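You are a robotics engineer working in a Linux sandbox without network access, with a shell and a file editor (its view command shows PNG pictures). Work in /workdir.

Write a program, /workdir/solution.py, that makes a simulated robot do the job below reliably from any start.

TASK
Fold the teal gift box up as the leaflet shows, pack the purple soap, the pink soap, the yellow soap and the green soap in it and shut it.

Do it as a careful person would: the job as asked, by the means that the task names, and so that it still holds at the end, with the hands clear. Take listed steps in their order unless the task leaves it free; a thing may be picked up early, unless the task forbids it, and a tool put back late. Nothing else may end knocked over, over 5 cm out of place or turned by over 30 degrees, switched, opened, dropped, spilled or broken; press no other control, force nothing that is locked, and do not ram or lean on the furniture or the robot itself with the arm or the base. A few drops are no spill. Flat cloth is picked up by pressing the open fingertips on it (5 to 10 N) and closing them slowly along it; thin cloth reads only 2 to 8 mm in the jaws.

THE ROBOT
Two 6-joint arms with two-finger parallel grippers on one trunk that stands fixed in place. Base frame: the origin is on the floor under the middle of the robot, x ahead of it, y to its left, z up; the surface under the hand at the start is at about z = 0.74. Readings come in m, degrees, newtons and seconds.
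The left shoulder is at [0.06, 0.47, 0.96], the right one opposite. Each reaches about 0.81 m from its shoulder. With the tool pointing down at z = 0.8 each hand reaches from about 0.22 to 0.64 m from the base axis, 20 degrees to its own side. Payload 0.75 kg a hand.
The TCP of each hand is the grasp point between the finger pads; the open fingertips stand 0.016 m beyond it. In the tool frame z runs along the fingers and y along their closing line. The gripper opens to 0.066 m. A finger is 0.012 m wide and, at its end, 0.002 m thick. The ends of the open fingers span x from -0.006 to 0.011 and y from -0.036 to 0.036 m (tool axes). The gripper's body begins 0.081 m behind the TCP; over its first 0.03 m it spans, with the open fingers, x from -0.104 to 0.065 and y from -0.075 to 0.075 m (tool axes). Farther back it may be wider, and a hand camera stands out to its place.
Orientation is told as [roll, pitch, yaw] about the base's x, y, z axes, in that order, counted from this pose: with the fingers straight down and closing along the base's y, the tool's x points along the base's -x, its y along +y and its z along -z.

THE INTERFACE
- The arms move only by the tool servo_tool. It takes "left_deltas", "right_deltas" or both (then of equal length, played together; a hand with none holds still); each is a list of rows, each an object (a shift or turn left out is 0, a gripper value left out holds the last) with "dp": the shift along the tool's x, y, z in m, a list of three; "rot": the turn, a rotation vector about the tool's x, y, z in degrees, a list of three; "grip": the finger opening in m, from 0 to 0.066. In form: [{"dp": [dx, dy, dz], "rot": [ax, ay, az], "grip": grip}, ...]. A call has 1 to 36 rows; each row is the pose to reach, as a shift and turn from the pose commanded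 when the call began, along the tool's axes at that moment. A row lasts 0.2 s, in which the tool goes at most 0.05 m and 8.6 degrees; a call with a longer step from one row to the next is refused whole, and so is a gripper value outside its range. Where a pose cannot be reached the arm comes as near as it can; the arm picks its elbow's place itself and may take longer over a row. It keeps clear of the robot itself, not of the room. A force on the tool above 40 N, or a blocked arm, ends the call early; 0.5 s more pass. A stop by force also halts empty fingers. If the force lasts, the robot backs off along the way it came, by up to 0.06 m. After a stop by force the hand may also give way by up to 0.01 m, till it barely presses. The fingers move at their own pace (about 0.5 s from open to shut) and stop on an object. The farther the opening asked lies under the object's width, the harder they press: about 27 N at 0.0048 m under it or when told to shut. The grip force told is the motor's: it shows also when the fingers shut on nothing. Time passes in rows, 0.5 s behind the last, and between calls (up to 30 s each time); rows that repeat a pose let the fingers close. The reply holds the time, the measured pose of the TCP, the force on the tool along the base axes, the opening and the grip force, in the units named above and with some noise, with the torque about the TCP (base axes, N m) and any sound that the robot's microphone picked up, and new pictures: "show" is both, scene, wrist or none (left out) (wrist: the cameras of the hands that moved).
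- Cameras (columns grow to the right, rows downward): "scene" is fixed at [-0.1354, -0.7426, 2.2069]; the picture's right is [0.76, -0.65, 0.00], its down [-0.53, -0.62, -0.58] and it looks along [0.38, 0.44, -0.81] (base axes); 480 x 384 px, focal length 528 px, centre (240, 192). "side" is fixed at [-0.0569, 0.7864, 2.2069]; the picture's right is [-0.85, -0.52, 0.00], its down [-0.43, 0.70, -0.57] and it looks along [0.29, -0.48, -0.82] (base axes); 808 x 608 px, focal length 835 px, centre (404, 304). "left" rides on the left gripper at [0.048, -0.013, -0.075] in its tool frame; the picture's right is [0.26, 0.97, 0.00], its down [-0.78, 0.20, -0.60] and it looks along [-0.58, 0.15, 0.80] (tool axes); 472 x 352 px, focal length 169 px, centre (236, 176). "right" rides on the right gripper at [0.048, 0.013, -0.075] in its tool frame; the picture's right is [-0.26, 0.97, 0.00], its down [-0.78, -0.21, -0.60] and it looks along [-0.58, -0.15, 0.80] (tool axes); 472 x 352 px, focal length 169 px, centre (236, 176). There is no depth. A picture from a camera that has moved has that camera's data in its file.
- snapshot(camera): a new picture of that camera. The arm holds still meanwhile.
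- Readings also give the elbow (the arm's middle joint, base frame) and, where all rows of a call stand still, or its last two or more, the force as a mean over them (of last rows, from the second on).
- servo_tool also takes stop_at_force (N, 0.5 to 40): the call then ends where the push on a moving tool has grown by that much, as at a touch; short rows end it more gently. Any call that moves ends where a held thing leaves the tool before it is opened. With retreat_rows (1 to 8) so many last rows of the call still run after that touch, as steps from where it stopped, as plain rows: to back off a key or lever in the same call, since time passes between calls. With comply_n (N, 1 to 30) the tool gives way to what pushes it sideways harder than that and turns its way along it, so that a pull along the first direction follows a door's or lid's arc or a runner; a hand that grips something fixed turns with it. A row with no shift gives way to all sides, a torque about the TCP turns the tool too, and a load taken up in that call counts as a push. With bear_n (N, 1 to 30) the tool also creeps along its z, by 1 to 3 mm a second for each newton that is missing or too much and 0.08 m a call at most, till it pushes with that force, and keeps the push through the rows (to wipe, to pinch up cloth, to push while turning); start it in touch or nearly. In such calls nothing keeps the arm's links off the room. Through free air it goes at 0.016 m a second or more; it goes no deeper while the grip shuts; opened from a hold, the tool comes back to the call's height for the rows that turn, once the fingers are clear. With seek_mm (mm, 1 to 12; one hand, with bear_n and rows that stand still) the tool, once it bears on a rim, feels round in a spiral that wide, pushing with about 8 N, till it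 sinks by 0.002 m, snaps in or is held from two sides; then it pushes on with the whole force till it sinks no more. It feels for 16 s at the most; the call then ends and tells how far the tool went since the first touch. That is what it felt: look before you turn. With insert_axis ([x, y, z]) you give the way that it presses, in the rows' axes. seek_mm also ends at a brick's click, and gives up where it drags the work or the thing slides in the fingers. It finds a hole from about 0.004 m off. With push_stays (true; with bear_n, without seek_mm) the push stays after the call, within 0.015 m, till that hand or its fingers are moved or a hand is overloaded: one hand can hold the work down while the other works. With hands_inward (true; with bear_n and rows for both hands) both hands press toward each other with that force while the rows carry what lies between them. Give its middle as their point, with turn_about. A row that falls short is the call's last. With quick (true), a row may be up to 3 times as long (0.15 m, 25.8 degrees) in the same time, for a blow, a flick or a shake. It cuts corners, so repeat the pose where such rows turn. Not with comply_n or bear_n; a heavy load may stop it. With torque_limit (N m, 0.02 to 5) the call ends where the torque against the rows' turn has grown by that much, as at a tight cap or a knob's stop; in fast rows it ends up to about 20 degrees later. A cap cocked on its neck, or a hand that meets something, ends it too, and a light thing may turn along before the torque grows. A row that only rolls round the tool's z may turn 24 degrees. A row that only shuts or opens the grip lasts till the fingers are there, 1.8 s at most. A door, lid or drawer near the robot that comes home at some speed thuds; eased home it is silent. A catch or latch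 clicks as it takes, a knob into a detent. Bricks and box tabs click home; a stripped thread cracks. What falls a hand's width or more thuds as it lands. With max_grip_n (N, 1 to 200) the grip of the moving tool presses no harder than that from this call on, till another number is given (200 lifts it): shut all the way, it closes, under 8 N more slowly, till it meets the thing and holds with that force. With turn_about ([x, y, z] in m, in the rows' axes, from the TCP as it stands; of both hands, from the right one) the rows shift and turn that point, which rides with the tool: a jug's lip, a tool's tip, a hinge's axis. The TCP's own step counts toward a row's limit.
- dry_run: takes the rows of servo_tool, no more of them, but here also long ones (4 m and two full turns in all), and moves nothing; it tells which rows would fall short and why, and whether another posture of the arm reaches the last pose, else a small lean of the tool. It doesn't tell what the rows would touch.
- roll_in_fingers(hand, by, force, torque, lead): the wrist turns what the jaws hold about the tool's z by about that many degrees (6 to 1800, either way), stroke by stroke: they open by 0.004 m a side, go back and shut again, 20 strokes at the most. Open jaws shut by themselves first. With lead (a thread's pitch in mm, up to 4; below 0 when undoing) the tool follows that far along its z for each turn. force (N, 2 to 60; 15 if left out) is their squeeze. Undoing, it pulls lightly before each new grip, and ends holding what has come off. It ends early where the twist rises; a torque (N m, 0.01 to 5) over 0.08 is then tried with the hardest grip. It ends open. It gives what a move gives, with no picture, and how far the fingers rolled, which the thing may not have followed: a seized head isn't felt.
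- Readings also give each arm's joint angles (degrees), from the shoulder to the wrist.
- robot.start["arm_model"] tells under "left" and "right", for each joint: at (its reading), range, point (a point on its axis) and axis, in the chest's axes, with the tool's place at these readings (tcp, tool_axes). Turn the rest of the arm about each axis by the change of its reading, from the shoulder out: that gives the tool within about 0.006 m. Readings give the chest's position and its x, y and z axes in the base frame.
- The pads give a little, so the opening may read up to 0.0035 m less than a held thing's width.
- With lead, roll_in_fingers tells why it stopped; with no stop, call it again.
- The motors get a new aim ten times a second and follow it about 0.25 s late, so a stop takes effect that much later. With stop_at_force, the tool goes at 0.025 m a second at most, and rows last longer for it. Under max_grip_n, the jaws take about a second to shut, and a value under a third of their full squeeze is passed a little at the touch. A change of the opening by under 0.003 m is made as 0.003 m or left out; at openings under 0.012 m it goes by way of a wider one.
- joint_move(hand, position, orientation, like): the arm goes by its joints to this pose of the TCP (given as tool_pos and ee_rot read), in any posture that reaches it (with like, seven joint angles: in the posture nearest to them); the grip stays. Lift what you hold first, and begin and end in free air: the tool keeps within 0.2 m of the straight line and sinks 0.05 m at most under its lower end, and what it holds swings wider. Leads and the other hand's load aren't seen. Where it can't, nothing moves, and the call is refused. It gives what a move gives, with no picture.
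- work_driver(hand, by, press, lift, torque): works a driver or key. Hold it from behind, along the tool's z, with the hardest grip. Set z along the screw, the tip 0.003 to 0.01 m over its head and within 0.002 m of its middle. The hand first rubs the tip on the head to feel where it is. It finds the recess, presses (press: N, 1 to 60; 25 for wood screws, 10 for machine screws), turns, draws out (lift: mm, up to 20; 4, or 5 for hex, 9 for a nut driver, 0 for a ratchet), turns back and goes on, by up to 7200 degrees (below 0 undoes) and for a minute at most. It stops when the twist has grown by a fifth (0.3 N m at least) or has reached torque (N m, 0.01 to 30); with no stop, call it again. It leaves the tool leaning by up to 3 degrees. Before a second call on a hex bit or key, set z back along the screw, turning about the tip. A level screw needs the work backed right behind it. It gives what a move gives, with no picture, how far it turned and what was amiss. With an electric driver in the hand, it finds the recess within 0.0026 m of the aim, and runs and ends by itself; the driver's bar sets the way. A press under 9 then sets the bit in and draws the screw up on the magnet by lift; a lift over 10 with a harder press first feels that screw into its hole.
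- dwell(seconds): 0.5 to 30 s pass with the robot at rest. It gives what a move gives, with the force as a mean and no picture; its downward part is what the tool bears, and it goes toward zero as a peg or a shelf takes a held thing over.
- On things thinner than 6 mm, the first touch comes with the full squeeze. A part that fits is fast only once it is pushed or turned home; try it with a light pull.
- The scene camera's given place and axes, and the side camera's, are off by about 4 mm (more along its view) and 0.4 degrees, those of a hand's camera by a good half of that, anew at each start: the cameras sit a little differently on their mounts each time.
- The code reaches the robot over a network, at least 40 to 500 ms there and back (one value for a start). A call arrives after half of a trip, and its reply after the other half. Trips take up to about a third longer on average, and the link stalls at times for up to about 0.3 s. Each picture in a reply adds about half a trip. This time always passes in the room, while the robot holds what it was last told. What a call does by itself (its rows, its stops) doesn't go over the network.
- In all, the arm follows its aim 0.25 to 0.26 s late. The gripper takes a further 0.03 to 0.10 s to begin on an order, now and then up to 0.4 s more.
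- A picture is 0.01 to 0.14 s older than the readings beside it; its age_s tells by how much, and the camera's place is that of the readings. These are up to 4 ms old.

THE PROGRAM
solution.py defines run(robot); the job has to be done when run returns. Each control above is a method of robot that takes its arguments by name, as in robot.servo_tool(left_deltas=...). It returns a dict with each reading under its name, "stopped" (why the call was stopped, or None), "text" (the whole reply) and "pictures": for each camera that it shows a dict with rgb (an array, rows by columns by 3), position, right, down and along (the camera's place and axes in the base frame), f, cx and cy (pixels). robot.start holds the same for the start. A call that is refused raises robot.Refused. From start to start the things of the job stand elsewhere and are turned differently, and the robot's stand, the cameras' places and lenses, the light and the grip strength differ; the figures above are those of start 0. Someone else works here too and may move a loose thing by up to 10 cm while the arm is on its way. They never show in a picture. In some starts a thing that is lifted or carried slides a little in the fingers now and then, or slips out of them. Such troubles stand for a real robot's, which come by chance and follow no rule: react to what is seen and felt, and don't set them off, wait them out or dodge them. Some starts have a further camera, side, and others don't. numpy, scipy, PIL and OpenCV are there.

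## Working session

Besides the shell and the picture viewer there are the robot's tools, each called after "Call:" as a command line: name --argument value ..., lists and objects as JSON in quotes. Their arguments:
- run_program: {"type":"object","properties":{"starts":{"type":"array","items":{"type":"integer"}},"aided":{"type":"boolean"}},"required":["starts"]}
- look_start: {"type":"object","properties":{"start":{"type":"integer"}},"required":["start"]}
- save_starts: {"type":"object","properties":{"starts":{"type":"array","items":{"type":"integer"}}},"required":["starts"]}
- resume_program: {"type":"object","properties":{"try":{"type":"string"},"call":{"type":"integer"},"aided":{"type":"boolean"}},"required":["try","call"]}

Start 0 reads:
t: 0.0
left_tool_pos: [0.3256, 0.1366, 1.0332]
left_ee_rot: [0.7, 0.5, -0.2]
left_contact_force: [-0.5, -0.6, -0.4]
left_moment: [0.0, 0.0, -0.02]
left_gripper_width: 0.066
left_grip_force: 0.0
left_joint angles: [51.5, 13.8, 0.0, 77.0, 0.0, 90.1, 51.2]
left_elbow: [0.1409, 0.369, 1.2371]
right_tool_pos: [0.4036, -0.1819, 0.9745]
right_ee_rot: [-0.6, 0.6, 0.2]
right_contact_force: [0.0, 0.1, -1.0]
right_moment: [-0.03, -0.05, 0.02]
right_gripper_width: 0.066
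right_grip_force: 0.1
right_joint angles: [40.0, 19.4, 0.0, 80.1, 0.0, 81.4, 39.8]
right_elbow: [0.1789, -0.37, 1.2228]
chest position: [0.0, 0.0002, 0.96]
chest axes: [[1.0, -0.0002, 0.0], [0.0002, 1.0, 0.0], [0.0, 0.0, 1.0]]
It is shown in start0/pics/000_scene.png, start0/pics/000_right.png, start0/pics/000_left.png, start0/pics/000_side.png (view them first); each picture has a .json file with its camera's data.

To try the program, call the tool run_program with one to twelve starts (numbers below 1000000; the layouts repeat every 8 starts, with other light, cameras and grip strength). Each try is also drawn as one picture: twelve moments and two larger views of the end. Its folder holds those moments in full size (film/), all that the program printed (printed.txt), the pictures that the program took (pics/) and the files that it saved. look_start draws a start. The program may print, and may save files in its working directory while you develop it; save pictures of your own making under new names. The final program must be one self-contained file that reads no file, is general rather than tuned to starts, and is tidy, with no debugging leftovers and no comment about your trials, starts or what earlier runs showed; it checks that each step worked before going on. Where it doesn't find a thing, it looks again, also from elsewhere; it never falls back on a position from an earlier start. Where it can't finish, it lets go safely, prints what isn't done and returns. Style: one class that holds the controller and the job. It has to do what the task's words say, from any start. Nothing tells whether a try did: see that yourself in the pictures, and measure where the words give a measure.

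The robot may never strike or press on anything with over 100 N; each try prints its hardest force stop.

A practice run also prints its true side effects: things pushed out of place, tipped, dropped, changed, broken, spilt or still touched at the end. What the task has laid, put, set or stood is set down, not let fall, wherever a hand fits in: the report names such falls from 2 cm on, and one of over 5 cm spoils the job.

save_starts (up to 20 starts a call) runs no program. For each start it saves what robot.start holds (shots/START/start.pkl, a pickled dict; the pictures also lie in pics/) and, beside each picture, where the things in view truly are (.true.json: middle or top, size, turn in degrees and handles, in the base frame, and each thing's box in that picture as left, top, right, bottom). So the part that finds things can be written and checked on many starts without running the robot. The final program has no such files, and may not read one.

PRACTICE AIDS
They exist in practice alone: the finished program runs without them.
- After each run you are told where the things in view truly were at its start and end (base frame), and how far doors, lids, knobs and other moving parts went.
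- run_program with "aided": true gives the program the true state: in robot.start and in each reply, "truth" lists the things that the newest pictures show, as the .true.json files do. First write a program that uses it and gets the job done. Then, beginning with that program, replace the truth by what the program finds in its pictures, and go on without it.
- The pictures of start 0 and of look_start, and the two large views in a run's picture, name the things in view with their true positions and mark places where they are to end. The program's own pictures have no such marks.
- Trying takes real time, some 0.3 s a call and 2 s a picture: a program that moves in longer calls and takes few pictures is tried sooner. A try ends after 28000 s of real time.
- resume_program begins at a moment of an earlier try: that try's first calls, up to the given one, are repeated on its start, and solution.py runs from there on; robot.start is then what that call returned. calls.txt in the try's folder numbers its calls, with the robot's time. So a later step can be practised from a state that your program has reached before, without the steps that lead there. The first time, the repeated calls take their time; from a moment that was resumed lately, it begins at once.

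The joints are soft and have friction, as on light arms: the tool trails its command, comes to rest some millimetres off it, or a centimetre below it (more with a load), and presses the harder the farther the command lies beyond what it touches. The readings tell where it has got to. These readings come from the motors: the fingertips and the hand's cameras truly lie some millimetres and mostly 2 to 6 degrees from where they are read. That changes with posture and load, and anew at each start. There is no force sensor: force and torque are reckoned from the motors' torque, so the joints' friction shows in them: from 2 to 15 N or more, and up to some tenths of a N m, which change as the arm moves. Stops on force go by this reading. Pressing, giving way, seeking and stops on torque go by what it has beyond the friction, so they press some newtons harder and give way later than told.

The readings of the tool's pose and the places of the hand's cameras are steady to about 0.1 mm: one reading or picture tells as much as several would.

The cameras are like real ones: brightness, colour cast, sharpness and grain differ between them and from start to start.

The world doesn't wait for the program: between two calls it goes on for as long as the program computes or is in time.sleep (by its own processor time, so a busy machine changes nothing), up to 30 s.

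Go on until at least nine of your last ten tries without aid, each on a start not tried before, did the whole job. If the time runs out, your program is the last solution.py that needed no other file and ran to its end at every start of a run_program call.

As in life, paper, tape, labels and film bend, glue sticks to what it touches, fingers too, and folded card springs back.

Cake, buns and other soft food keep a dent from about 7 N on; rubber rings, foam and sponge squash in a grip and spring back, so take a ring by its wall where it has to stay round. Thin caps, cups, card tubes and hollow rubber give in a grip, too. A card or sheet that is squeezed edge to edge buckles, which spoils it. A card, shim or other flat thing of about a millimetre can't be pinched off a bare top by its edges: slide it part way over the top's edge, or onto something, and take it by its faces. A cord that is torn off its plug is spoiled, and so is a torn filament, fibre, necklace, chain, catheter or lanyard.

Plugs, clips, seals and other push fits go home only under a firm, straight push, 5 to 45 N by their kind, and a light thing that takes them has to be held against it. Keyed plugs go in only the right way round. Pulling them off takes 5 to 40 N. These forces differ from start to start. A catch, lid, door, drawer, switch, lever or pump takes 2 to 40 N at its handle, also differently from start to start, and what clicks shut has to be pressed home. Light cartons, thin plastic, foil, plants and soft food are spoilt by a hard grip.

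```bash
cd /workdir; ls -laR . | head -50; cat start0/pics/*.json; nproc; free -g; python3 -c "import sys, numpy, scipy, cv2, PIL; print(sys.version, numpy.__version__, scipy.__version__, cv2.__version__, PIL.__version__)"; pip list 2>/dev/null
```

```text
.:
total 16
drwxr-xr-x  4 agent agent 4096 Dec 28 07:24 .
drwxr-xr-x 22 root  root  4096 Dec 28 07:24 ..
drwxr-xr-x  2 agent agent 4096 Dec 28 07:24 pics
drwxr-xr-x  3 agent agent 4096 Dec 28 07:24 start0

./pics:
total 8
drwxr-xr-x 2 agent agent 4096 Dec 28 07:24 .
drwxr-xr-x 4 agent agent 4096 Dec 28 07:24 ..

./start0:
total 12
drwxr-xr-x 3 agent agent 4096 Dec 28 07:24 .
drwxr-xr-x 4 agent agent 4096 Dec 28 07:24 ..
drwxr-xr-x 2 agent agent 4096 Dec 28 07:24 pics

./start0/pics:
total 1480
drwxr-xr-x 2 agent agent   4096 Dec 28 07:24 .
drwxr-xr-x 3 agent agent   4096 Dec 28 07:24 ..
-rw-r--r-- 1 agent agent    197 Jan  1  1970 000_left.json
-rw-r--r-- 1 agent agent 239432 Jan  1  1970 000_left.png
-rw-r--r-- 1 agent agent    198 Jan  1  1970 000_right.json
-rw-r--r-- 1 agent agent 239307 Jan  1  1970 000_right.png
-rw-r--r-- 1 agent agent    199 Jan  1  1970 000_scene.json
-rw-r--r-- 1 agent agent 299259 Jan  1  1970 000_scene.png
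-rw-r--r-- 1 agent agent    200 Jan  1  1970 000_side.json
-rw-r--r-- 1 agent agent 703514 Jan  1  1970 000_side.png
{"position": [0.279, 0.1234, 1.1078], "right": [-0.2502, 0.9682, 0.0133], "down": [0.7822, 0.1939, 0.5921], "along": [0.5706, 0.1585, -0.8058], "f": 169.2, "cx": 236.0, "cy": 176.0, "age_s": 0.029}{"position": [0.357, -0.1688, 1.0497], "right": [0.2547, 0.9669, -0.0138], "down": [0.782, -0.1976, 0.5911], "along": [0.5688, -0.1614, -0.8065], "f": 169.2, "cx": 236.0, "cy": 176.0, "age_s": 0.05}{"position": [-0.1354, -0.7426, 2.2069], "right": [0.7611, -0.6486, 0.0], "down": [-0.5268, -0.6182, -0.5833], "along": [0.3783, 0.444, -0.8122], "f": 527.5, "cx": 240.0, "cy": 192.0, "age_s": 0.043}{"position": [-0.0569, 0.7864, 2.2069], "right": [-0.8543, -0.5198, 0.0], "down": [-0.4281, 0.7035, -0.5672], "along": [0.2949, -0.4846, -0.8236], "f": 835.2, "cx": 404.0, "cy": 304.0, "age_s": 0.032}2
               total        used        free      shared  buff/cache   available
Mem:               3           0           3           0           0           3
Swap:              0           0           0
3.13.15 (main, Aug  5 2026, 12:25:43) [GCC 15.3.0] 2.3.5 1.16.1 4.12.0 12.3.0
```

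View /workdir/start0/pics/000_scene.png

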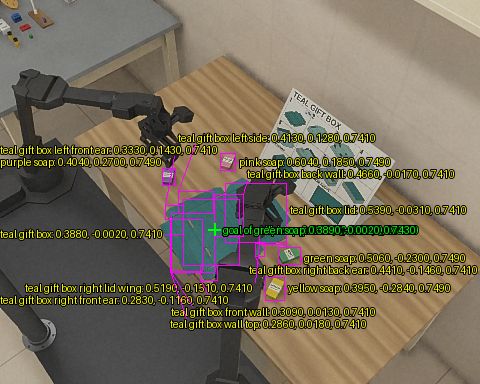

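View /workdir/start0/pics/000_side.png

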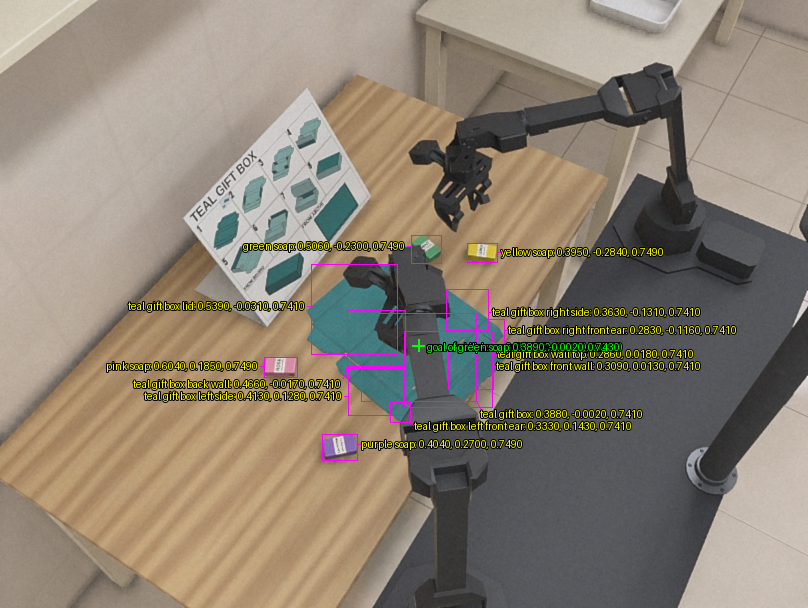

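View /workdir/start0/pics/000_left.png

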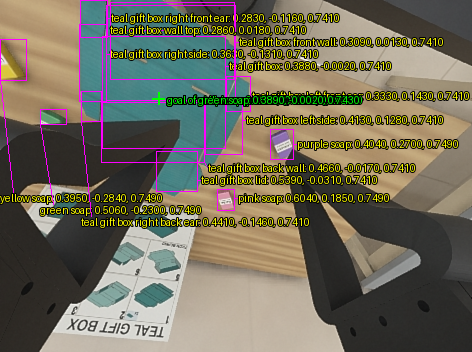

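View /workdir/start0/pics/000_right.png

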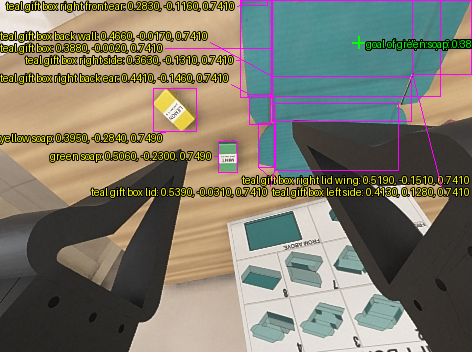

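Call:
save_starts --starts '[0,1,2,3,4,5,6,7,8,9,10,11,12,13,14,15]'

```text
shots/0: start.pkl, pics/000_scene.true.json, pics/000_right.true.json, pics/000_left.true.json, pics/000_side.true.json
shots/1: start.pkl, pics/000_scene.true.json, pics/000_right.true.json, pics/000_left.true.json, pics/000_side.true.json
shots/2: start.pkl, pics/000_scene.true.json, pics/000_right.true.json, pics/000_left.true.json, pics/000_side.true.json
shots/3: start.pkl, pics/000_scene.true.json, pics/000_right.true.json, pics/000_left.true.json, pics/000_side.true.json
shots/4: start.pkl, pics/000_scene.true.json, pics/000_right.true.json, pics/000_left.true.json, pics/000_side.true.json
shots/5: start.pkl, pics/000_scene.true.json, pics/000_right.true.json, pics/000_left.true.json, pics/000_side.true.json
shots/6: start.pkl, pics/000_scene.true.json, pics/000_right.true.json, pics/000_left.true.json, pics/000_side.true.json
shots/7: start.pkl, pics/000_scene.true.json, pics/000_right.true.json, pics/000_left.true.json, pics/000_side.true.json
shots/8: start.pkl, pics/000_scene.true.json, pics/000_right.true.json, pics/000_left.true.json, pics/000_side.true.json
shots/9: start.pkl, pics/000_scene.true.json, pics/000_right.true.json, pics/000_left.true.json, pics/000_side.true.json
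shots/10: start.pkl, pics/000_scene.true.json, pics/000_right.true.json, pics/000_left.true.json, pics/000_side.true.json
shots/11: start.pkl, pics/000_scene.true.json, pics/000_right.true.json, pics/000_left.true.json, pics/000_side.true.json
shots/12: start.pkl, pics/000_scene.true.json, pics/000_right.true.json, pics/000_left.true.json, pics/000_side.true.json
shots/13: start.pkl, pics/000_scene.true.json, pics/000_right.true.json, pics/000_left.true.json, pics/000_side.true.json
shots/14: start.pkl, pics/000_scene.true.json, pics/000_right.true.json, pics/000_left.true.json, pics/000_side.true.json
shots/15: start.pkl, pics/000_scene.true.json, pics/000_right.true.json, pics/000_left.true.json, pics/000_side.true.json
```

```bash
cd /workdir; ls -R shots/0; cat shots/0/pics/000_scene.true.json; echo; python3 -c "
import pickle
d=pickle.load(open('shots/0/start.pkl','rb'))
for k,v in d.items():
    if k=='pictures':
        for c,p in v.items(): print(c,{a:(b.shape if hasattr(b,'shape') else b) for a,b in p.items()})
    else: print(k,':',v)
"
```

```text
shots/0:
pics
start.pkl

shots/0/pics:
000_left.json
000_left.png
000_left.true.json
000_right.json
000_right.png
000_right.true.json
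000_scene.json
000_scene.png
000_scene.true.json
000_side.json
000_side.png
000_side.true.json
{"time_s": 0.0, "things": [{"name": "teal gift box", "centre": [0.388, -0.002, 0.741], "size": [0.223, 0.118, 0.003], "yaw": -101.0, "tilt": 0, "foot_top_z": [0.74, 0.743], "box": [183, 199, 239, 265]}, {"name": "purple soap", "centre": [0.404, 0.27, 0.749], "size": [0.036, 0.062, 0.018], "yaw": -46.0, "tilt": 0, "foot_top_z": [0.74, 0.758], "box": [162, 168, 175, 185]}, {"name": "teal gift box inside", "top": [0.389, -0.002, 0.743], "size": [0.196, 0.081], "yaw": -101.0}, {"name": "pink soap", "centre": [0.604, 0.185, 0.749], "size": [0.036, 0.062, 0.018], "yaw": -60.0, "tilt": 0, "foot_top_z": [0.74, 0.758], "box": [220, 153, 235, 170]}, {"name": "yellow soap", "centre": [0.395, -0.284, 0.749], "size": [0.036, 0.062, 0.018], "yaw": -68.0, "tilt": 0, "foot_top_z": [0.74, 0.758], "box": [265, 277, 284, 300]}, {"name": "green soap", "centre": [0.506, -0.23, 0.749], "size": [0.036, 0.062, 0.018], "yaw": -107.0, "tilt": 0, "foot_top_z": [0.74, 0.758], "box": [278, 247, 300, 264]}, {"name": "teal gift box right back ear", "centre": [0.441, -0.146, 0.741], "handles": [[0.458, -0.145, 0.741]], "moves": "turns", "axis": [-0.19, -0.98, 0.0], "pivot": [0.417, -0.142, 0.741], "now": 0.0, "shut_open": [90.0, 0.0], "box": [255, 243, 264, 256]}, {"name": "teal gift box right side", "centre": [0.363, -0.131, 0.741], "moves": "turns", "axis": [-0.98, 0.19, 0.0], "pivot": [0.367, -0.111, 0.741], "now": 0.0, "shut_open": [90.0, 0.0]}, {"name": "teal gift box right lid wing", "centre": [0.519, -0.151, 0.741], "handles": [[0.526, -0.162, 0.741]], "moves": "turns", "axis": [-0.98, 0.19, 0.0], "pivot": [0.519, -0.136, 0.741], "now": 0.0, "shut_open": [90.0, 0.0], "box": [259, 229, 286, 244]}, {"name":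 "teal gift box right front ear", "centre": [0.283, -0.116, 0.741], "handles": [[0.265, -0.108, 0.741]], "moves": "turns", "axis": [0.19, 0.98, 0.0], "pivot": [0.308, -0.122, 0.741], "now": 0.0, "shut_open": [90.0, 0.0], "box": [200, 265, 217, 280]}, {"name": "teal gift box back wall", "centre": [0.466, -0.017, 0.741], "moves": "turns", "axis": [-0.19, -0.98, 0.0], "pivot": [0.446, -0.013, 0.741], "now": -0.0, "shut_open": [90.0, 0.0], "box": [214, 194, 243, 236]}, {"name": "teal gift box left front ear", "centre": [0.333, 0.143, 0.741], "handles": [[0.312, 0.139, 0.741]], "moves": "turns", "axis": [0.19, 0.98, 0.0], "pivot": [0.358, 0.139, 0.741], "now": 0.0, "shut_open": [90.0, 0.0], "box": [165, 205, 183, 219]}, {"name": "teal gift box left side", "centre": [0.413, 0.128, 0.741], "moves": "turns", "axis": [0.98, -0.19, 0.0], "pivot": [0.409, 0.108, 0.741], "now": 0.0, "shut_open": [90.0, 0.0], "box": [178, 191, 213, 213]}, {"name": "teal gift box lid", "centre": [0.539, -0.031, 0.741], "moves": "turns", "axis": [-0.19, -0.98, 0.0], "pivot": [0.486, -0.02, 0.741], "now": -0.0, "shut_open": [90.0, 0.0], "box": [225, 183, 286, 242]}, {"name": "teal gift box front wall", "centre": [0.309, 0.013, 0.741], "moves": "turns", "axis": [0.19, 0.98, 0.0], "pivot": [0.33, 0.009, 0.741], "now": -0.0, "shut_open": [90.0, 0.0], "box": [171, 213, 214, 272]}, {"name": "teal gift box wall top", "centre": [0.286, 0.018, 0.741], "moves": "turns", "axis": [0.19, 0.98, 0.0], "pivot": [0.289, 0.017, 0.741], "now": -0.0, "shut_open": [90.0, 0.0], "box": [170, 219, 202, 271]}]}
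stopped : None
text : t: 0.0
left_tool_pos: [0.3256, 0.1366, 1.0332]
left_ee_rot: [0.7, 0.5, -0.2]
left_contact_force: [-0.5, -0.6, -0.4]
left_moment: [0.0, 0.0, -0.02]
left_gripper_width: 0.066
left_grip_force: 0.0
left_joint angles: [51.5, 13.8, 0.0, 77.0, 0.0, 90.1, 51.2]
left_elbow: [0.1409, 0.369, 1.2371]
right_tool_pos: [0.4036, -0.1819, 0.9745]
right_ee_rot: [-0.6, 0.6, 0.2]
right_contact_force: [0.0, 0.1, -1.0]
right_moment: [-0.03, -0.05, 0.02]
right_gripper_width: 0.066
right_grip_force: 0.1
right_joint angles: [40.0, 19.4, 0.0, 80.1, 0.0, 81.4, 39.8]
right_elbow: [0.1789, -0.37, 1.2228]
chest position: [0.0, 0.0002, 0.96]
chest axes: [[1.0, -0.0002, 0.0], [0.0002, 1.0, 0.0], [0.0, 0.0, 1.0]]
t : 0.0
left_tool_pos : [0.3256, 0.1366, 1.0332]
left_ee_rot : [0.7, 0.5, -0.2]
left_contact_force : [-0.5, -0.6, -0.4]
left_moment : [0.0, 0.0, -0.02]
left_gripper_width : 0.066
left_grip_force : 0.0
left_joint angles : [51.5, 13.8, 0.0, 77.0, 0.0, 90.1, 51.2]
left_elbow : [0.1409, 0.369, 1.2371]
right_tool_pos : [0.4036, -0.1819, 0.9745]
right_ee_rot : [-0.6, 0.6, 0.2]
right_contact_force : [0.0, 0.1, -1.0]
right_moment : [-0.03, -0.05, 0.02]
right_gripper_width : 0.066
right_grip_force : 0.1
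right_joint angles : [40.0, 19.4, 0.0, 80.1, 0.0, 81.4, 39.8]
right_elbow : [0.1789, -0.37, 1.2228]
chest position : [0.0, 0.0002, 0.96]
chest axes : [[1.0, -0.0002, 0.0], [0.0002, 1.0, 0.0], [0.0, 0.0, 1.0]]
scene {'position': (3,), 'right': (3,), 'down': (3,), 'along': (3,), 'f': 527.5, 'cx': 240.0, 'cy': 192.0, 'age_s': 0.043, 'rgb': (384, 480, 3)}
right {'position': (3,), 'right': (3,), 'down': (3,), 'along': (3,), 'f': 169.2, 'cx': 236.0, 'cy': 176.0, 'age_s': 0.05, 'rgb': (352, 472, 3)}
left {'position': (3,), 'right': (3,), 'down': (3,), 'along': (3,), 'f': 169.2, 'cx': 236.0, 'cy': 176.0, 'age_s': 0.029, 'rgb': (352, 472, 3)}
side {'position': (3,), 'right': (3,), 'down': (3,), 'along': (3,), 'f': 835.2, 'cx': 404.0, 'cy': 304.0, 'age_s': 0.032, 'rgb': (608, 808, 3)}
arm_model : {'left': {'at': [51.46, 13.78, 0.0, 77.03, 0.0, 90.1, 51.18], 'range': [[-175.0, 175.0], [-104.0, 70.0], [0.0, 0.0], [2.0, 178.0], [-175.0, 175.0], [-105.0, 126.0], [-175.0, 175.0]], 'point': [[0.06, 0.47, -0.048], [0.06, 0.47, 0.0], [0.06, 0.47, 0.0], [0.1406, 0.3689, 0.2772], [0.2652, 0.2124, 0.2743], [0.3275, 0.1342, 0.2729], [0.3264, 0.1355, 0.1682]], 'axis': [[0.0, 0.0, -1.0], [0.7822, 0.6231, 0.0], [0.0, 0.0, 0.0], [0.7822, 0.6231, 0.0], [-0.623, 0.7821, 0.0142], [0.7822, 0.6231, 0.0], [0.01, -0.0125, 0.9999]], 'slides': [False, False, False, False, False, False, False], 'tcp': [0.3256, 0.1367, 0.0732], 'tool_axes': [[-1.0, 0.0039, 0.0093], [0.0041, 0.9999, 0.0125], [-0.0092, 0.0125, -0.9999]]}, 'right': {'at': [40.01, 19.35, 0.0, 80.08, -0.04, 81.44, 39.78], 'range': [[-175.0, 175.0], [-104.0, 70.0], [0.0, 0.0], [2.0, 178.0], [-175.0, 175.0], [-105.0, 126.0], [-175.0, 175.0]], 'point': [[0.06, -0.47, -0.0481], [0.06, -0.47, 0.0], [0.06, -0.47, 0.0], [0.1792, -0.37, 0.2633], [0.3303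, -0.2431, 0.2306], [0.4058, -0.1797, 0.2142], [0.4047, -0.1808, 0.1095]], 'axis': [[0.0, 0.0, 1.0], [-0.643, 0.7659, 0.0], [0.0, 0.0, 0.0], [-0.643, 0.7659, 0.0], [0.7556, 0.6343, -0.1638], [-0.6431, 0.7658, -0.0007], [-0.0111, -0.0103, -0.9999]], 'slides': [False, False, False, False, False, False, False], 'tcp': [0.4037, -0.1817, 0.0145], 'tool_axes': [[-0.9999, -0.0033, 0.0103], [-0.0034, 0.9999, -0.0102], [-0.0103, -0.0103, -0.9999]]}}
```

```bash
cd /workdir; python3 -c "
import json,glob
for s in range(16):
    th={}
    for f in glob.glob(f'shots/{s}/pics/*.true.json'):
        for t in json.load(open(f))['things']: th[t['name']]=t
    print('---',s, sorted(glob.glob(f'shots/{s}/pics/*.png')))
    for n,t in th.items():
        if 'pivot' not in t: print('  ',n,t.get('centre',t.get('top')),t.get('size'),t.get('yaw'))
    print('  ',[n.replace('teal gift box ','') for n,t in th.items() if 'pivot' in t])
"
python3 -c "
from PIL import Image
ims=[Image.open(f'/workdir/shots/{s}/pics/000_scene.png') for s in range(8)]
W=Image.new('RGB',(480*4,384*2))
for i,m in enumerate(ims): W.paste(m,((i%4)*480,(i//4)*384))
W.save('/tmp/scenes.png')
"
```

```text
--- 0 ['shots/0/pics/000_left.png', 'shots/0/pics/000_right.png', 'shots/0/pics/000_scene.png', 'shots/0/pics/000_side.png']
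   teal gift box [0.388, -0.002, 0.741] [0.223, 0.118, 0.003] -101.0
   purple soap [0.404, 0.27, 0.749] [0.036, 0.062, 0.018] -46.0
   teal gift box inside [0.389, -0.002, 0.743] [0.196, 0.081] -101.0
   pink soap [0.604, 0.185, 0.749] [0.036, 0.062, 0.018] -60.0
   yellow soap [0.395, -0.284, 0.749] [0.036, 0.062, 0.018] -68.0
   green soap [0.506, -0.23, 0.749] [0.036, 0.062, 0.018] -107.0
   ['right back ear', 'right side', 'right lid wing', 'right front ear', 'back wall', 'left front ear', 'left side', 'lid', 'front wall', 'wall top']
--- 1 ['shots/1/pics/000_left.png', 'shots/1/pics/000_right.png', 'shots/1/pics/000_scene.png', 'shots/1/pics/000_side.png']
   teal gift box [0.38, 0.002, 0.741] [0.223, 0.118, 0.003] -94.0
   purple soap [0.305, 0.281, 0.749] [0.036, 0.062, 0.018] -85.0
   teal gift box inside [0.382, 0.001, 0.743] [0.196, 0.081] -94.0
   pink soap [0.574, 0.206, 0.749] [0.036, 0.062, 0.018] -94.0
   yellow soap [0.306, -0.218, 0.749] [0.036, 0.062, 0.018] -99.0
   green soap [0.549, -0.213, 0.749] [0.036, 0.062, 0.018] -49.0
   ['right side', 'right front ear', 'right back ear', 'front wall', 'wall top', 'inner wall', 'back wall', 'right lid wing', 'left front ear', 'left side']
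--- 2 ['shots/2/pics/000_left.png', 'shots/2/pics/000_right.png', 'shots/2/pics/000_scene.png', 'shots/2/pics/000_side.png']
   teal gift box [0.395, 0.04, 0.741] [0.223, 0.118, 0.003] -89.0
   purple soap [0.426, 0.257, 0.749] [0.036, 0.062, 0.018] -124.0
   teal gift box inside [0.397, 0.04, 0.743] [0.196, 0.081] -89.0
   pink soap [0.587, 0.273, 0.749] [0.036, 0.062, 0.018] -65.0
   yellow soap [0.304, -0.189, 0.749] [0.036, 0.062, 0.018] -130.0
   green soap [0.476, -0.22, 0.749] [0.036, 0.062, 0.018] -68.0
   ['left side', 'left front ear', 'left back ear', 'right front ear', 'right side', 'front wall', 'wall top', 'left lid wing', 'inner wall', 'back wall']
--- 3 ['shots/3/pics/000_left.png', 'shots/3/pics/000_right.png', 'shots/3/pics/000_scene.png', 'shots/3/pics/000_side.png']
   teal gift box [0.385, -0.019, 0.741] [0.223, 0.118, 0.003] -95.0
   purple soap [0.331, 0.287, 0.749] [0.036, 0.062, 0.018] -66.0
   teal gift box inside [0.387, -0.019, 0.743] [0.196, 0.081] -95.0
   pink soap [0.508, 0.283, 0.749] [0.036, 0.062, 0.018] -134.0
   yellow soap [0.298, -0.246, 0.749] [0.036, 0.062, 0.018] -104.0
   green soap [0.415, -0.236, 0.749] [0.036, 0.062, 0.018] -58.0
   ['right side', 'right back ear', 'right front ear', 'right lid wing', 'back wall', 'front wall', 'left front ear', 'wall top', 'left side', 'inner wall']
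--- 4 ['shots/4/pics/000_left.png', 'shots/4/pics/000_right.png', 'shots/4/pics/000_scene.png', 'shots/4/pics/000_side.png']
   teal gift box [0.387, 0.028, 0.741] [0.223, 0.118, 0.003] -59.0
   purple soap [0.434, 0.323, 0.749] [0.036, 0.062, 0.018] -83.0
   teal gift box inside [0.388, 0.029, 0.743] [0.196, 0.081] -59.0
   pink soap [0.551, 0.316, 0.749] [0.036, 0.062, 0.018] -103.0
   yellow soap [0.508, -0.168, 0.749] [0.036, 0.062, 0.018] -112.0
   green soap [0.603, -0.264, 0.749] [0.036, 0.062, 0.018] -54.0
   ['right front ear', 'front wall', 'wall top', 'inner wall', 'right side', 'right back ear', 'back wall', 'left side', 'left back ear', 'left front ear']
--- 5 ['shots/5/pics/000_left.png', 'shots/5/pics/000_right.png', 'shots/5/pics/000_scene.png', 'shots/5/pics/000_side.png']
   teal gift box [0.403, 0.03, 0.741] [0.223, 0.118, 0.003] -87.0
   purple soap [0.4, 0.305, 0.749] [0.036, 0.062, 0.018] -98.0
   teal gift box inside [0.404, 0.03, 0.743] [0.196, 0.081] -87.0
   pink soap [0.583, 0.272, 0.749] [0.036, 0.062, 0.018] -66.0
   yellow soap [0.308, -0.215, 0.749] [0.036, 0.062, 0.018] -73.0
   green soap [0.587, -0.198, 0.749] [0.036, 0.062, 0.018] -85.0
   ['right front ear', 'right side', 'left side', 'left front ear', 'front wall', 'wall top', 'left back ear', 'right back ear', 'inner wall', 'back wall']
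--- 6 ['shots/6/pics/000_left.png', 'shots/6/pics/000_right.png', 'shots/6/pics/000_scene.png', 'shots/6/pics/000_side.png']
   teal gift box [0.401, 0.014, 0.741] [0.223, 0.118, 0.003] -93.0
   purple soap [0.382, 0.235, 0.749] [0.036, 0.062, 0.018] -72.0
   teal gift box inside [0.403, 0.014, 0.743] [0.196, 0.081] -93.0
   pink soap [0.556, 0.276, 0.749] [0.036, 0.062, 0.018] -66.0
   yellow soap [0.467, -0.233, 0.749] [0.036, 0.062, 0.018] -88.0
   green soap [0.616, -0.274, 0.749] [0.036, 0.062, 0.018] -95.0
   ['left side', 'left front ear', 'left back ear', 'front wall', 'wall top', 'back wall', 'inner wall', 'left lid wing', 'right front ear', 'right side']
--- 7 ['shots/7/pics/000_left.png', 'shots/7/pics/000_right.png', 'shots/7/pics/000_scene.png', 'shots/7/pics/000_side.png']
   teal gift box [0.402, -0.002, 0.741] [0.223, 0.118, 0.003] -84.0
   purple soap [0.443, 0.202, 0.749] [0.036, 0.062, 0.018] -75.0
   teal gift box inside [0.404, -0.002, 0.743] [0.196, 0.081] -84.0
   pink soap [0.613, 0.293, 0.749] [0.036, 0.062, 0.018] -123.0
   yellow soap [0.379, -0.273, 0.749] [0.036, 0.062, 0.018] -95.0
   green soap [0.563, -0.224, 0.749] [0.036, 0.062, 0.018] -65.0
   ['right front ear', 'right side', 'left side', 'front wall', 'wall top', 'inner wall', 'left front ear', 'left back ear', 'right back ear', 'back wall']
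--- 8 ['shots/8/pics/000_left.png', 'shots/8/pics/000_right.png', 'shots/8/pics/000_scene.png', 'shots/8/pics/000_side.png']
   teal gift box [0.388, -0.002, 0.741] [0.223, 0.118, 0.003] -101.0
   purple soap [0.404, 0.27, 0.749] [0.036, 0.062, 0.018] -46.0
   teal gift box inside [0.389, -0.002, 0.743] [0.196, 0.081] -101.0
   pink soap [0.604, 0.185, 0.749] [0.036, 0.062, 0.018] -60.0
   yellow soap [0.395, -0.284, 0.749] [0.036, 0.062, 0.018] -68.0
   green soap [0.506, -0.23, 0.749] [0.036, 0.062, 0.018] -107.0
   ['right side', 'right front ear', 'right back ear', 'left front ear', 'front wall', 'wall top', 'left side', 'inner wall', 'back wall', 'right lid wing']
--- 9 ['shots/9/pics/000_left.png', 'shots/9/pics/000_right.png', 'shots/9/pics/000_scene.png', 'shots/9/pics/000_side.png']
   teal gift box [0.38, 0.002, 0.741] [0.223, 0.118, 0.003] -94.0
   purple soap [0.305, 0.281, 0.749] [0.036, 0.062, 0.018] -85.0
   teal gift box inside [0.382, 0.001, 0.743] [0.196, 0.081] -94.0
   pink soap [0.574, 0.206, 0.749] [0.036, 0.062, 0.018] -94.0
   yellow soap [0.306, -0.218, 0.749] [0.036, 0.062, 0.018] -99.0
   green soap [0.549, -0.213, 0.749] [0.036, 0.062, 0.018] -49.0
   ['right side', 'right back ear', 'right front ear', 'back wall', 'right lid wing', 'front wall', 'left side', 'left front ear', 'lid', 'wall top']
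--- 10 ['shots/10/pics/000_left.png', 'shots/10/pics/000_right.png', 'shots/10/pics/000_scene.png', 'shots/10/pics/000_side.png']
   teal gift box [0.395, 0.04, 0.741] [0.223, 0.118, 0.003] -89.0
   purple soap [0.426, 0.257, 0.749] [0.036, 0.062, 0.018] -124.0
   teal gift box inside [0.397, 0.04, 0.743] [0.196, 0.081] -89.0
   pink soap [0.587, 0.273, 0.749] [0.036, 0.062, 0.018] -65.0
   yellow soap [0.304, -0.189, 0.749] [0.036, 0.062, 0.018] -130.0
   green soap [0.476, -0.22, 0.749] [0.036, 0.062, 0.018] -68.0
   ['left side', 'left back ear', 'left front ear', 'left lid wing', 'right front ear', 'back wall', 'right side', 'front wall', 'wall top', 'lid']
--- 11 ['shots/11/pics/000_left.png', 'shots/11/pics/000_right.png', 'shots/11/pics/000_scene.png', 'shots/11/pics/000_side.png']
   teal gift box [0.385, -0.019, 0.741] [0.223, 0.118, 0.003] -95.0
   purple soap [0.331, 0.287, 0.749] [0.036, 0.062, 0.018] -66.0
   teal gift box inside [0.387, -0.019, 0.743] [0.196, 0.081] -95.0
   pink soap [0.508, 0.283, 0.749] [0.036, 0.062, 0.018] -134.0
   yellow soap [0.298, -0.246, 0.749] [0.036, 0.062, 0.018] -104.0
   green soap [0.415, -0.236, 0.749] [0.036, 0.062, 0.018] -58.0
   ['left front ear', 'left side', 'front wall', 'left back ear', 'wall top', 'inner wall', 'right front ear', 'right side', 'back wall', 'left lid wing']
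--- 12 ['shots/12/pics/000_left.png', 'shots/12/pics/000_right.png', 'shots/12/pics/000_scene.png', 'shots/12/pics/000_side.png']
   teal gift box [0.387, 0.028, 0.741] [0.223, 0.118, 0.003] -59.0
   purple soap [0.434, 0.323, 0.749] [0.036, 0.062, 0.018] -83.0
   teal gift box inside [0.388, 0.029, 0.743] [0.196, 0.081] -59.0
   pink soap [0.551, 0.316, 0.749] [0.036, 0.062, 0.018] -103.0
   yellow soap [0.508, -0.168, 0.749] [0.036, 0.062, 0.018] -112.0
   green soap [0.603, -0.264, 0.749] [0.036, 0.062, 0.018] -54.0
   ['left side', 'left back ear', 'left front ear', 'right front ear', 'back wall', 'inner wall', 'front wall', 'wall top', 'left lid wing', 'right side']
--- 13 ['shots/13/pics/000_left.png', 'shots/13/pics/000_right.png', 'shots/13/pics/000_scene.png', 'shots/13/pics/000_side.png']
   teal gift box [0.403, 0.03, 0.741] [0.223, 0.118, 0.003] -87.0
   purple soap [0.4, 0.305, 0.749] [0.036, 0.062, 0.018] -98.0
   teal gift box inside [0.404, 0.03, 0.743] [0.196, 0.081] -87.0
   pink soap [0.583, 0.272, 0.749] [0.036, 0.062, 0.018] -66.0
   yellow soap [0.308, -0.215, 0.749] [0.036, 0.062, 0.018] -73.0
   green soap [0.587, -0.198, 0.749] [0.036, 0.062, 0.018] -85.0
   ['left front ear', 'left side', 'front wall', 'wall top', 'inner wall', 'left back ear', 'right front ear', 'back wall', 'right side', 'left lid wing']
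--- 14 ['shots/14/pics/000_left.png', 'shots/14/pics/000_right.png', 'shots/14/pics/000_scene.png', 'shots/14/pics/000_side.png']
   teal gift box [0.401, 0.014, 0.741] [0.223, 0.118, 0.003] -93.0
   purple soap [0.382, 0.235, 0.749] [0.036, 0.062, 0.018] -72.0
   teal gift box inside [0.403, 0.014, 0.743] [0.196, 0.081] -93.0
   pink soap [0.556, 0.276, 0.749] [0.036, 0.062, 0.018] -66.0
   yellow soap [0.467, -0.233, 0.749] [0.036, 0.062, 0.018] -88.0
   green soap [0.616, -0.274, 0.749] [0.036, 0.062, 0.018] -95.0
   ['left side', 'left front ear', 'left back ear', 'left lid wing', 'front wall', 'back wall', 'wall top', 'inner wall', 'right front ear', 'right side']
--- 15 ['shots/15/pics/000_left.png', 'shots/15/pics/000_right.png', 'shots/15/pics/000_scene.png', 'shots/15/pics/000_side.png']
   teal gift box [0.402, -0.002, 0.741] [0.223, 0.118, 0.003] -84.0
   purple soap [0.443, 0.202, 0.749] [0.036, 0.062, 0.018] -75.0
   teal gift box inside [0.404, -0.002, 0.743] [0.196, 0.081] -84.0
   pink soap [0.613, 0.293, 0.749] [0.036, 0.062, 0.018] -123.0
   yellow soap [0.379, -0.273, 0.749] [0.036, 0.062, 0.018] -95.0
   green soap [0.563, -0.224, 0.749] [0.036, 0.062, 0.018] -65.0
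   ['left side', 'left back ear', 'left front ear', 'left lid wing', 'back wall', 'front wall', 'wall top', 'inner wall', 'lid', 'right front ear']
```

View /tmp/scenes.png

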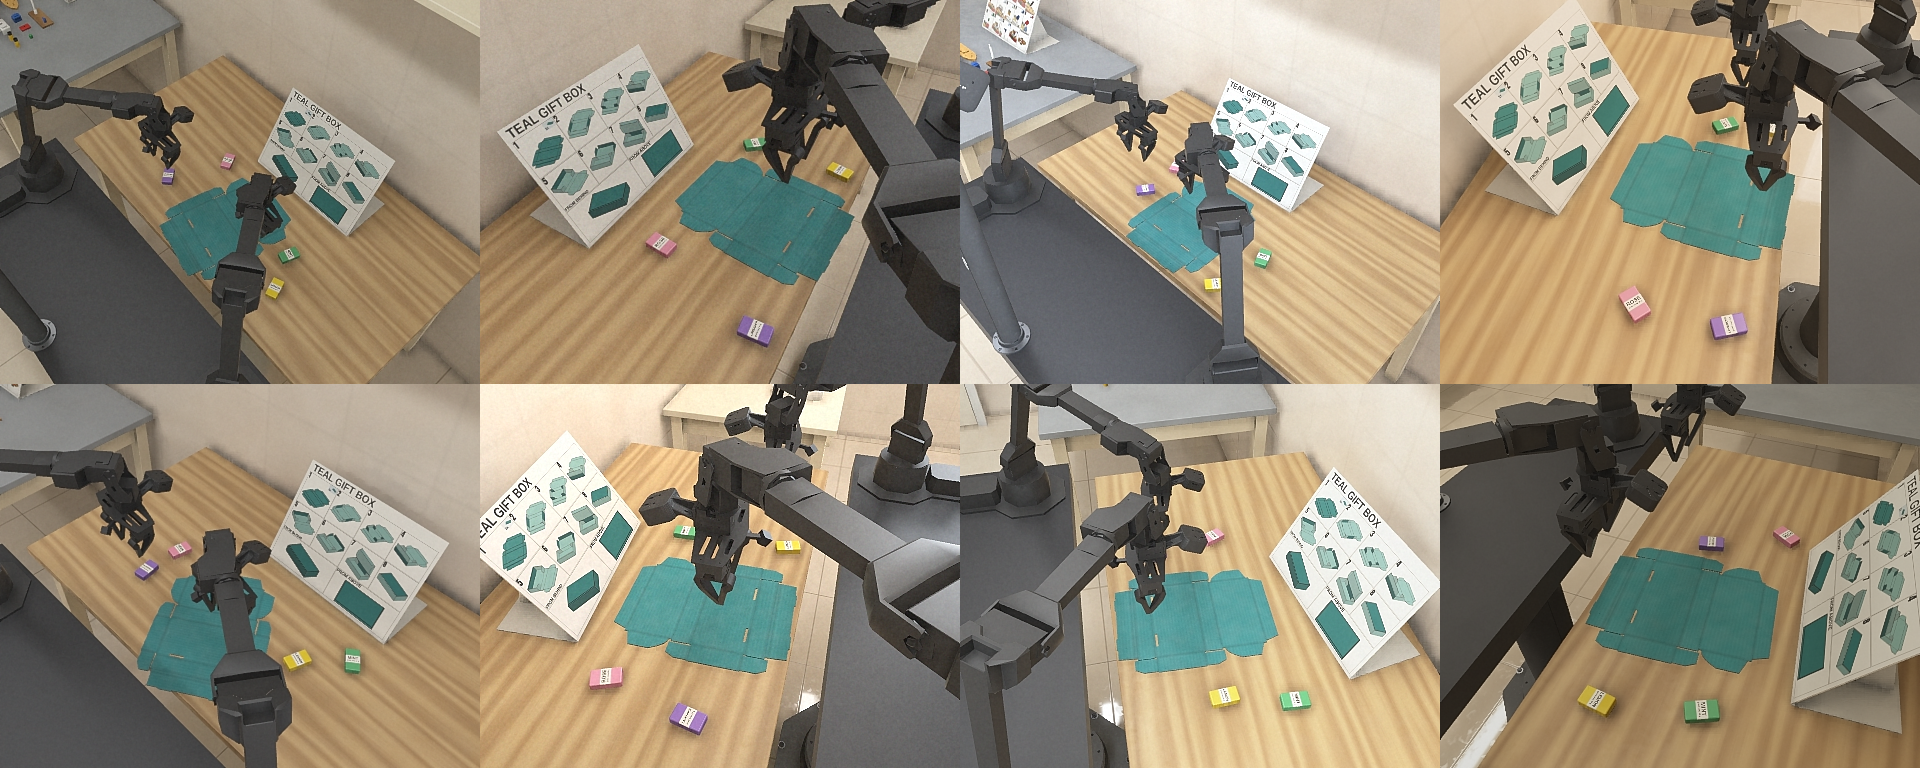

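```bash
cd /workdir; python3 -c "
from PIL import Image
ims=[Image.open(f'/workdir/shots/{s}/pics/000_side.png') for s in range(8)]
print([m.size for m in ims])
W=Image.new('RGB',(808*2,608*2))
for i,m in enumerate(ims[1:5]): W.paste(m,((i%2)*808,(i//2)*608))
W.save('/tmp/sides.png')
"
python3 -c "
import json,glob
import numpy as np
from collections import defaultdict
D=defaultdict(list)
for s in range(16):
    th={}
    for f in glob.glob(f'shots/{s}/pics/*.true.json'):
        for t in json.load(open(f))['things']: th[t['name']]=t
    b=th['teal gift box']; c=np.array(b['centre']); 
    l=np.array(th['teal gift box left side']['pivot'])-np.array(th['teal gift box right side']['pivot'])
    a=np.arctan2(l[1],l[0])-np.pi/2
    R=np.array([[np.cos(a),-np.sin(a),0],[np.sin(a),np.cos(a),0],[0,0,1]])
    for n,t in th.items():
        if 'pivot' in t:
            D[n].append(np.r_[R.T@(np.array(t['centre'])-c),R.T@(np.array(t['pivot'])-c),R.T@np.array(t['axis']),t['shut_open'],R.T@(np.array(t.get('handles',[c])[0])-c)])
np.set_printoptions(precision=4,suppress=True,linewidth=200)
for n,v in sorted(D.items()): print(n[14:].ljust(18),len(v),np.mean(v,0))
"
```

```text
[(808, 608), (808, 608), (808, 608), (808, 608), (808, 608), (808, 608), (808, 608), (808, 608)]Traceback (most recent call last):
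  File "<string>", line 11, in <module>
    l=np.array(th['teal gift box left side']['pivot'])-np.array(th['teal gift box right side']['pivot'])
                                                                ~~^^^^^^^^^^^^^^^^^^^^^^^^^^^^
KeyError: 'teal gift box right side'
```

View /tmp/sides.png

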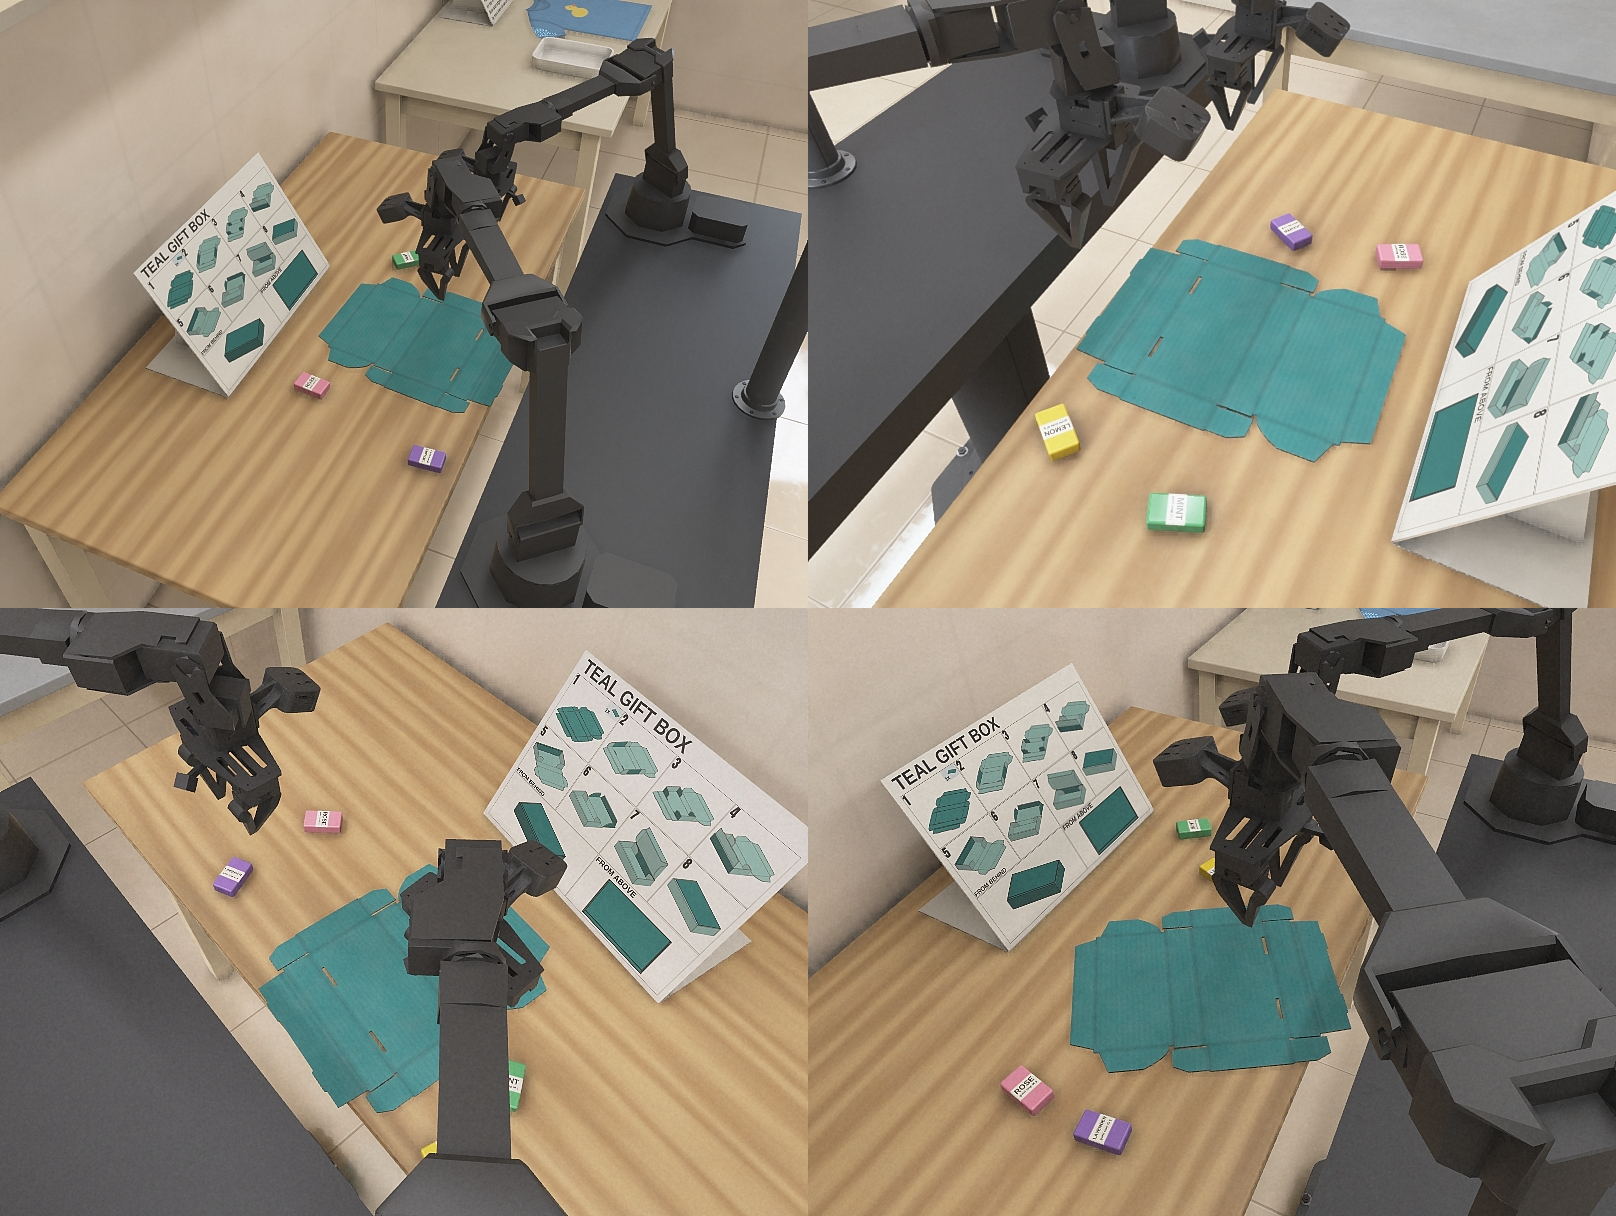

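```bash
cd /workdir; python3 -c "
import json,glob
import numpy as np
from collections import defaultdict
D=defaultdict(list)
for s in range(16):
    th={}
    for f in glob.glob(f'shots/{s}/pics/*.true.json'):
        for t in json.load(open(f))['things']: th[t['name']]=t
    if s==0:
      for f in glob.glob(f'shots/{s}/pics/*.true.json'): print(f,[t['name'] for t in json.load(open(f))['things']])
    b=th['teal gift box']; c=np.array(b['centre']); 
    if 'teal gift box right side' not in th or 'teal gift box left side' not in th: continue
    l=np.array(th['teal gift box left side']['pivot'])-np.array(th['teal gift box right side']['pivot'])
    a=np.arctan2(l[1],l[0])-np.pi/2
    R=np.array([[np.cos(a),-np.sin(a),0],[np.sin(a),np.cos(a),0],[0,0,1]])
    for n,t in th.items():
        if 'pivot' in t:
            D[n].append(np.r_[R.T@(np.array(t['centre'])-c),R.T@(np.array(t['pivot'])-c),R.T@np.array(t['axis']),t['shut_open'],R.T@(np.array(t.get('handles',[c])[0])-c)])
np.set_printoptions(precision=4,suppress=True,linewidth=200)
for n,v in sorted(D.items()): print(n[14:].ljust(18),len(v),np.mean(v,0))
"
cat > /tmp/rect.py <<'E'
import pickle,sys,numpy as np,cv2,json,glob
def proj(p,P):
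    d=P-p['position']; z=d@p['along']
    return np.stack([p['cx']+p['f']*(d@p['right'])/z,p['cy']+p['f']*(d@p['down'])/z],-1)
s=int(sys.argv[1])
d=pickle.load(open(f'/workdir/shots/{s}/start.pkl','rb'))
p=d['pictures']['side']
th={}
for f in glob.glob(f'/workdir/shots/{s}/pics/*.true.json'):
    for t in json.load(open(f))['things']: th[t['name']]=t
b=th['teal gift box']; c=np.array(b['centre']); a=np.radians(b['yaw']+90)
R=np.array([[np.cos(a),-np.sin(a),0],[np.sin(a),np.cos(a),0],[0,0,1]])
k=3000
u,v=np.meshgrid(np.arange(int(.42*k)),np.arange(int(.48*k)))
P=np.stack([.29-v/k,.21-u/k,0*u+0.001],-1)@R.T+c
q=proj(p,P).astype(np.float32)
im=cv2.remap(p['rgb'],q[...,0]-.5,q[...,1]-.5,cv2.INTER_CUBIC)
cv2.imwrite('/tmp/rect.png',im[...,::-1])
E
python3 /tmp/rect.py 2
```

```text
shots/0/pics/000_side.true.json ['teal gift box', 'purple soap', 'teal gift box inside', 'pink soap', 'yellow soap', 'green soap', 'teal gift box right back ear', 'teal gift box right side', 'teal gift box right lid wing', 'teal gift box right front ear', 'teal gift box back wall', 'teal gift box left front ear', 'teal gift box left side', 'teal gift box lid', 'teal gift box front wall', 'teal gift box wall top']
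shots/0/pics/000_scene.true.json ['teal gift box', 'purple soap', 'teal gift box inside', 'pink soap', 'yellow soap', 'green soap', 'teal gift box right back ear', 'teal gift box right side', 'teal gift box right lid wing', 'teal gift box right front ear', 'teal gift box back wall', 'teal gift box left front ear', 'teal gift box left side', 'teal gift box lid', 'teal gift box front wall', 'teal gift box wall top']
shots/0/pics/000_right.true.json ['teal gift box', 'purple soap', 'teal gift box inside', 'pink soap', 'yellow soap', 'green soap', 'teal gift box right back ear', 'teal gift box right side', 'teal gift box right lid wing', 'teal gift box right front ear', 'teal gift box back wall', 'teal gift box left front ear', 'teal gift box left side', 'teal gift box lid', 'teal gift box front wall', 'teal gift box wall top']
shots/0/pics/000_left.true.json ['teal gift box', 'purple soap', 'teal gift box inside', 'pink soap', 'yellow soap', 'green soap', 'teal gift box right back ear', 'teal gift box right side', 'teal gift box right lid wing', 'teal gift box right front ear', 'teal gift box back wall', 'teal gift box left front ear', 'teal gift box left side', 'teal gift box lid', 'teal gift box front wall', 'teal gift box wall top']
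back wall          15 [ 0.0797 -0.0002  0.      0.0592 -0.0002  0.     -0.0004 -1.0003  0.     90.      0.      0.      0.      0.    ]
front wall         15 [-0.0797 -0.0002  0.     -0.0592 -0.0001  0.      0.0004  1.0003  0.     90.      0.      0.      0.      0.    ]
inner wall         12 [-0.1272  0.0002  0.     -0.1069 -0.0001  0.      0.0003  1.0003  0.     90.      0.     -0.1392 -0.0001  0.    ]
left back ear      10 [ 0.0789  0.1317  0.      0.0558  0.1327  0.     -0.0011 -0.9999  0.     90.      0.      0.0962  0.1235  0.    ]
left front ear     15 [-0.0813  0.1319  0.     -0.0557  0.1326  0.      0.0004  1.0003  0.     90.      0.     -0.1008  0.1236  0.    ]
left lid wing      7 [ 0.1566  0.1217  0.      0.1545  0.1066  0.      1.0009 -0.0015  0.     90.      0.      0.1658  0.1316  0.    ]
left side          15 [ 0.0001  0.1322  0.     -0.      0.1114  0.      1.0003 -0.0004  0.     90.      0.      0.      0.      0.    ]
lid                3 [ 0.1544 -0.0005  0.      0.1003 -0.0001  0.     -0.0009 -1.0003  0.     90.      0.      0.      0.      0.    ]
right back ear     8 [ 0.0791 -0.1318  0.      0.0555 -0.1326  0.      0.0005 -0.9998  0.     90.      0.      0.0961 -0.1278  0.    ]
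right front ear    15 [-0.0812 -0.132   0.     -0.0556 -0.133   0.      0.0004  1.0003  0.     90.      0.     -0.1009 -0.1278  0.    ]
right lid wing     5 [ 0.157  -0.1218  0.      0.1545 -0.107   0.     -1.0011 -0.0008  0.     90.      0.      0.1659 -0.1318  0.    ]
right side         15 [ 0.0002 -0.1321  0.     -0.     -0.1116  0.     -1.0003  0.0004  0.     90.      0.      0.      0.      0.    ]
wall top           15 [-0.1036 -0.0001  0.     -0.1002 -0.      0.      0.0004  1.0003  0.     90.      0.      0.      0.      0.    ]
```

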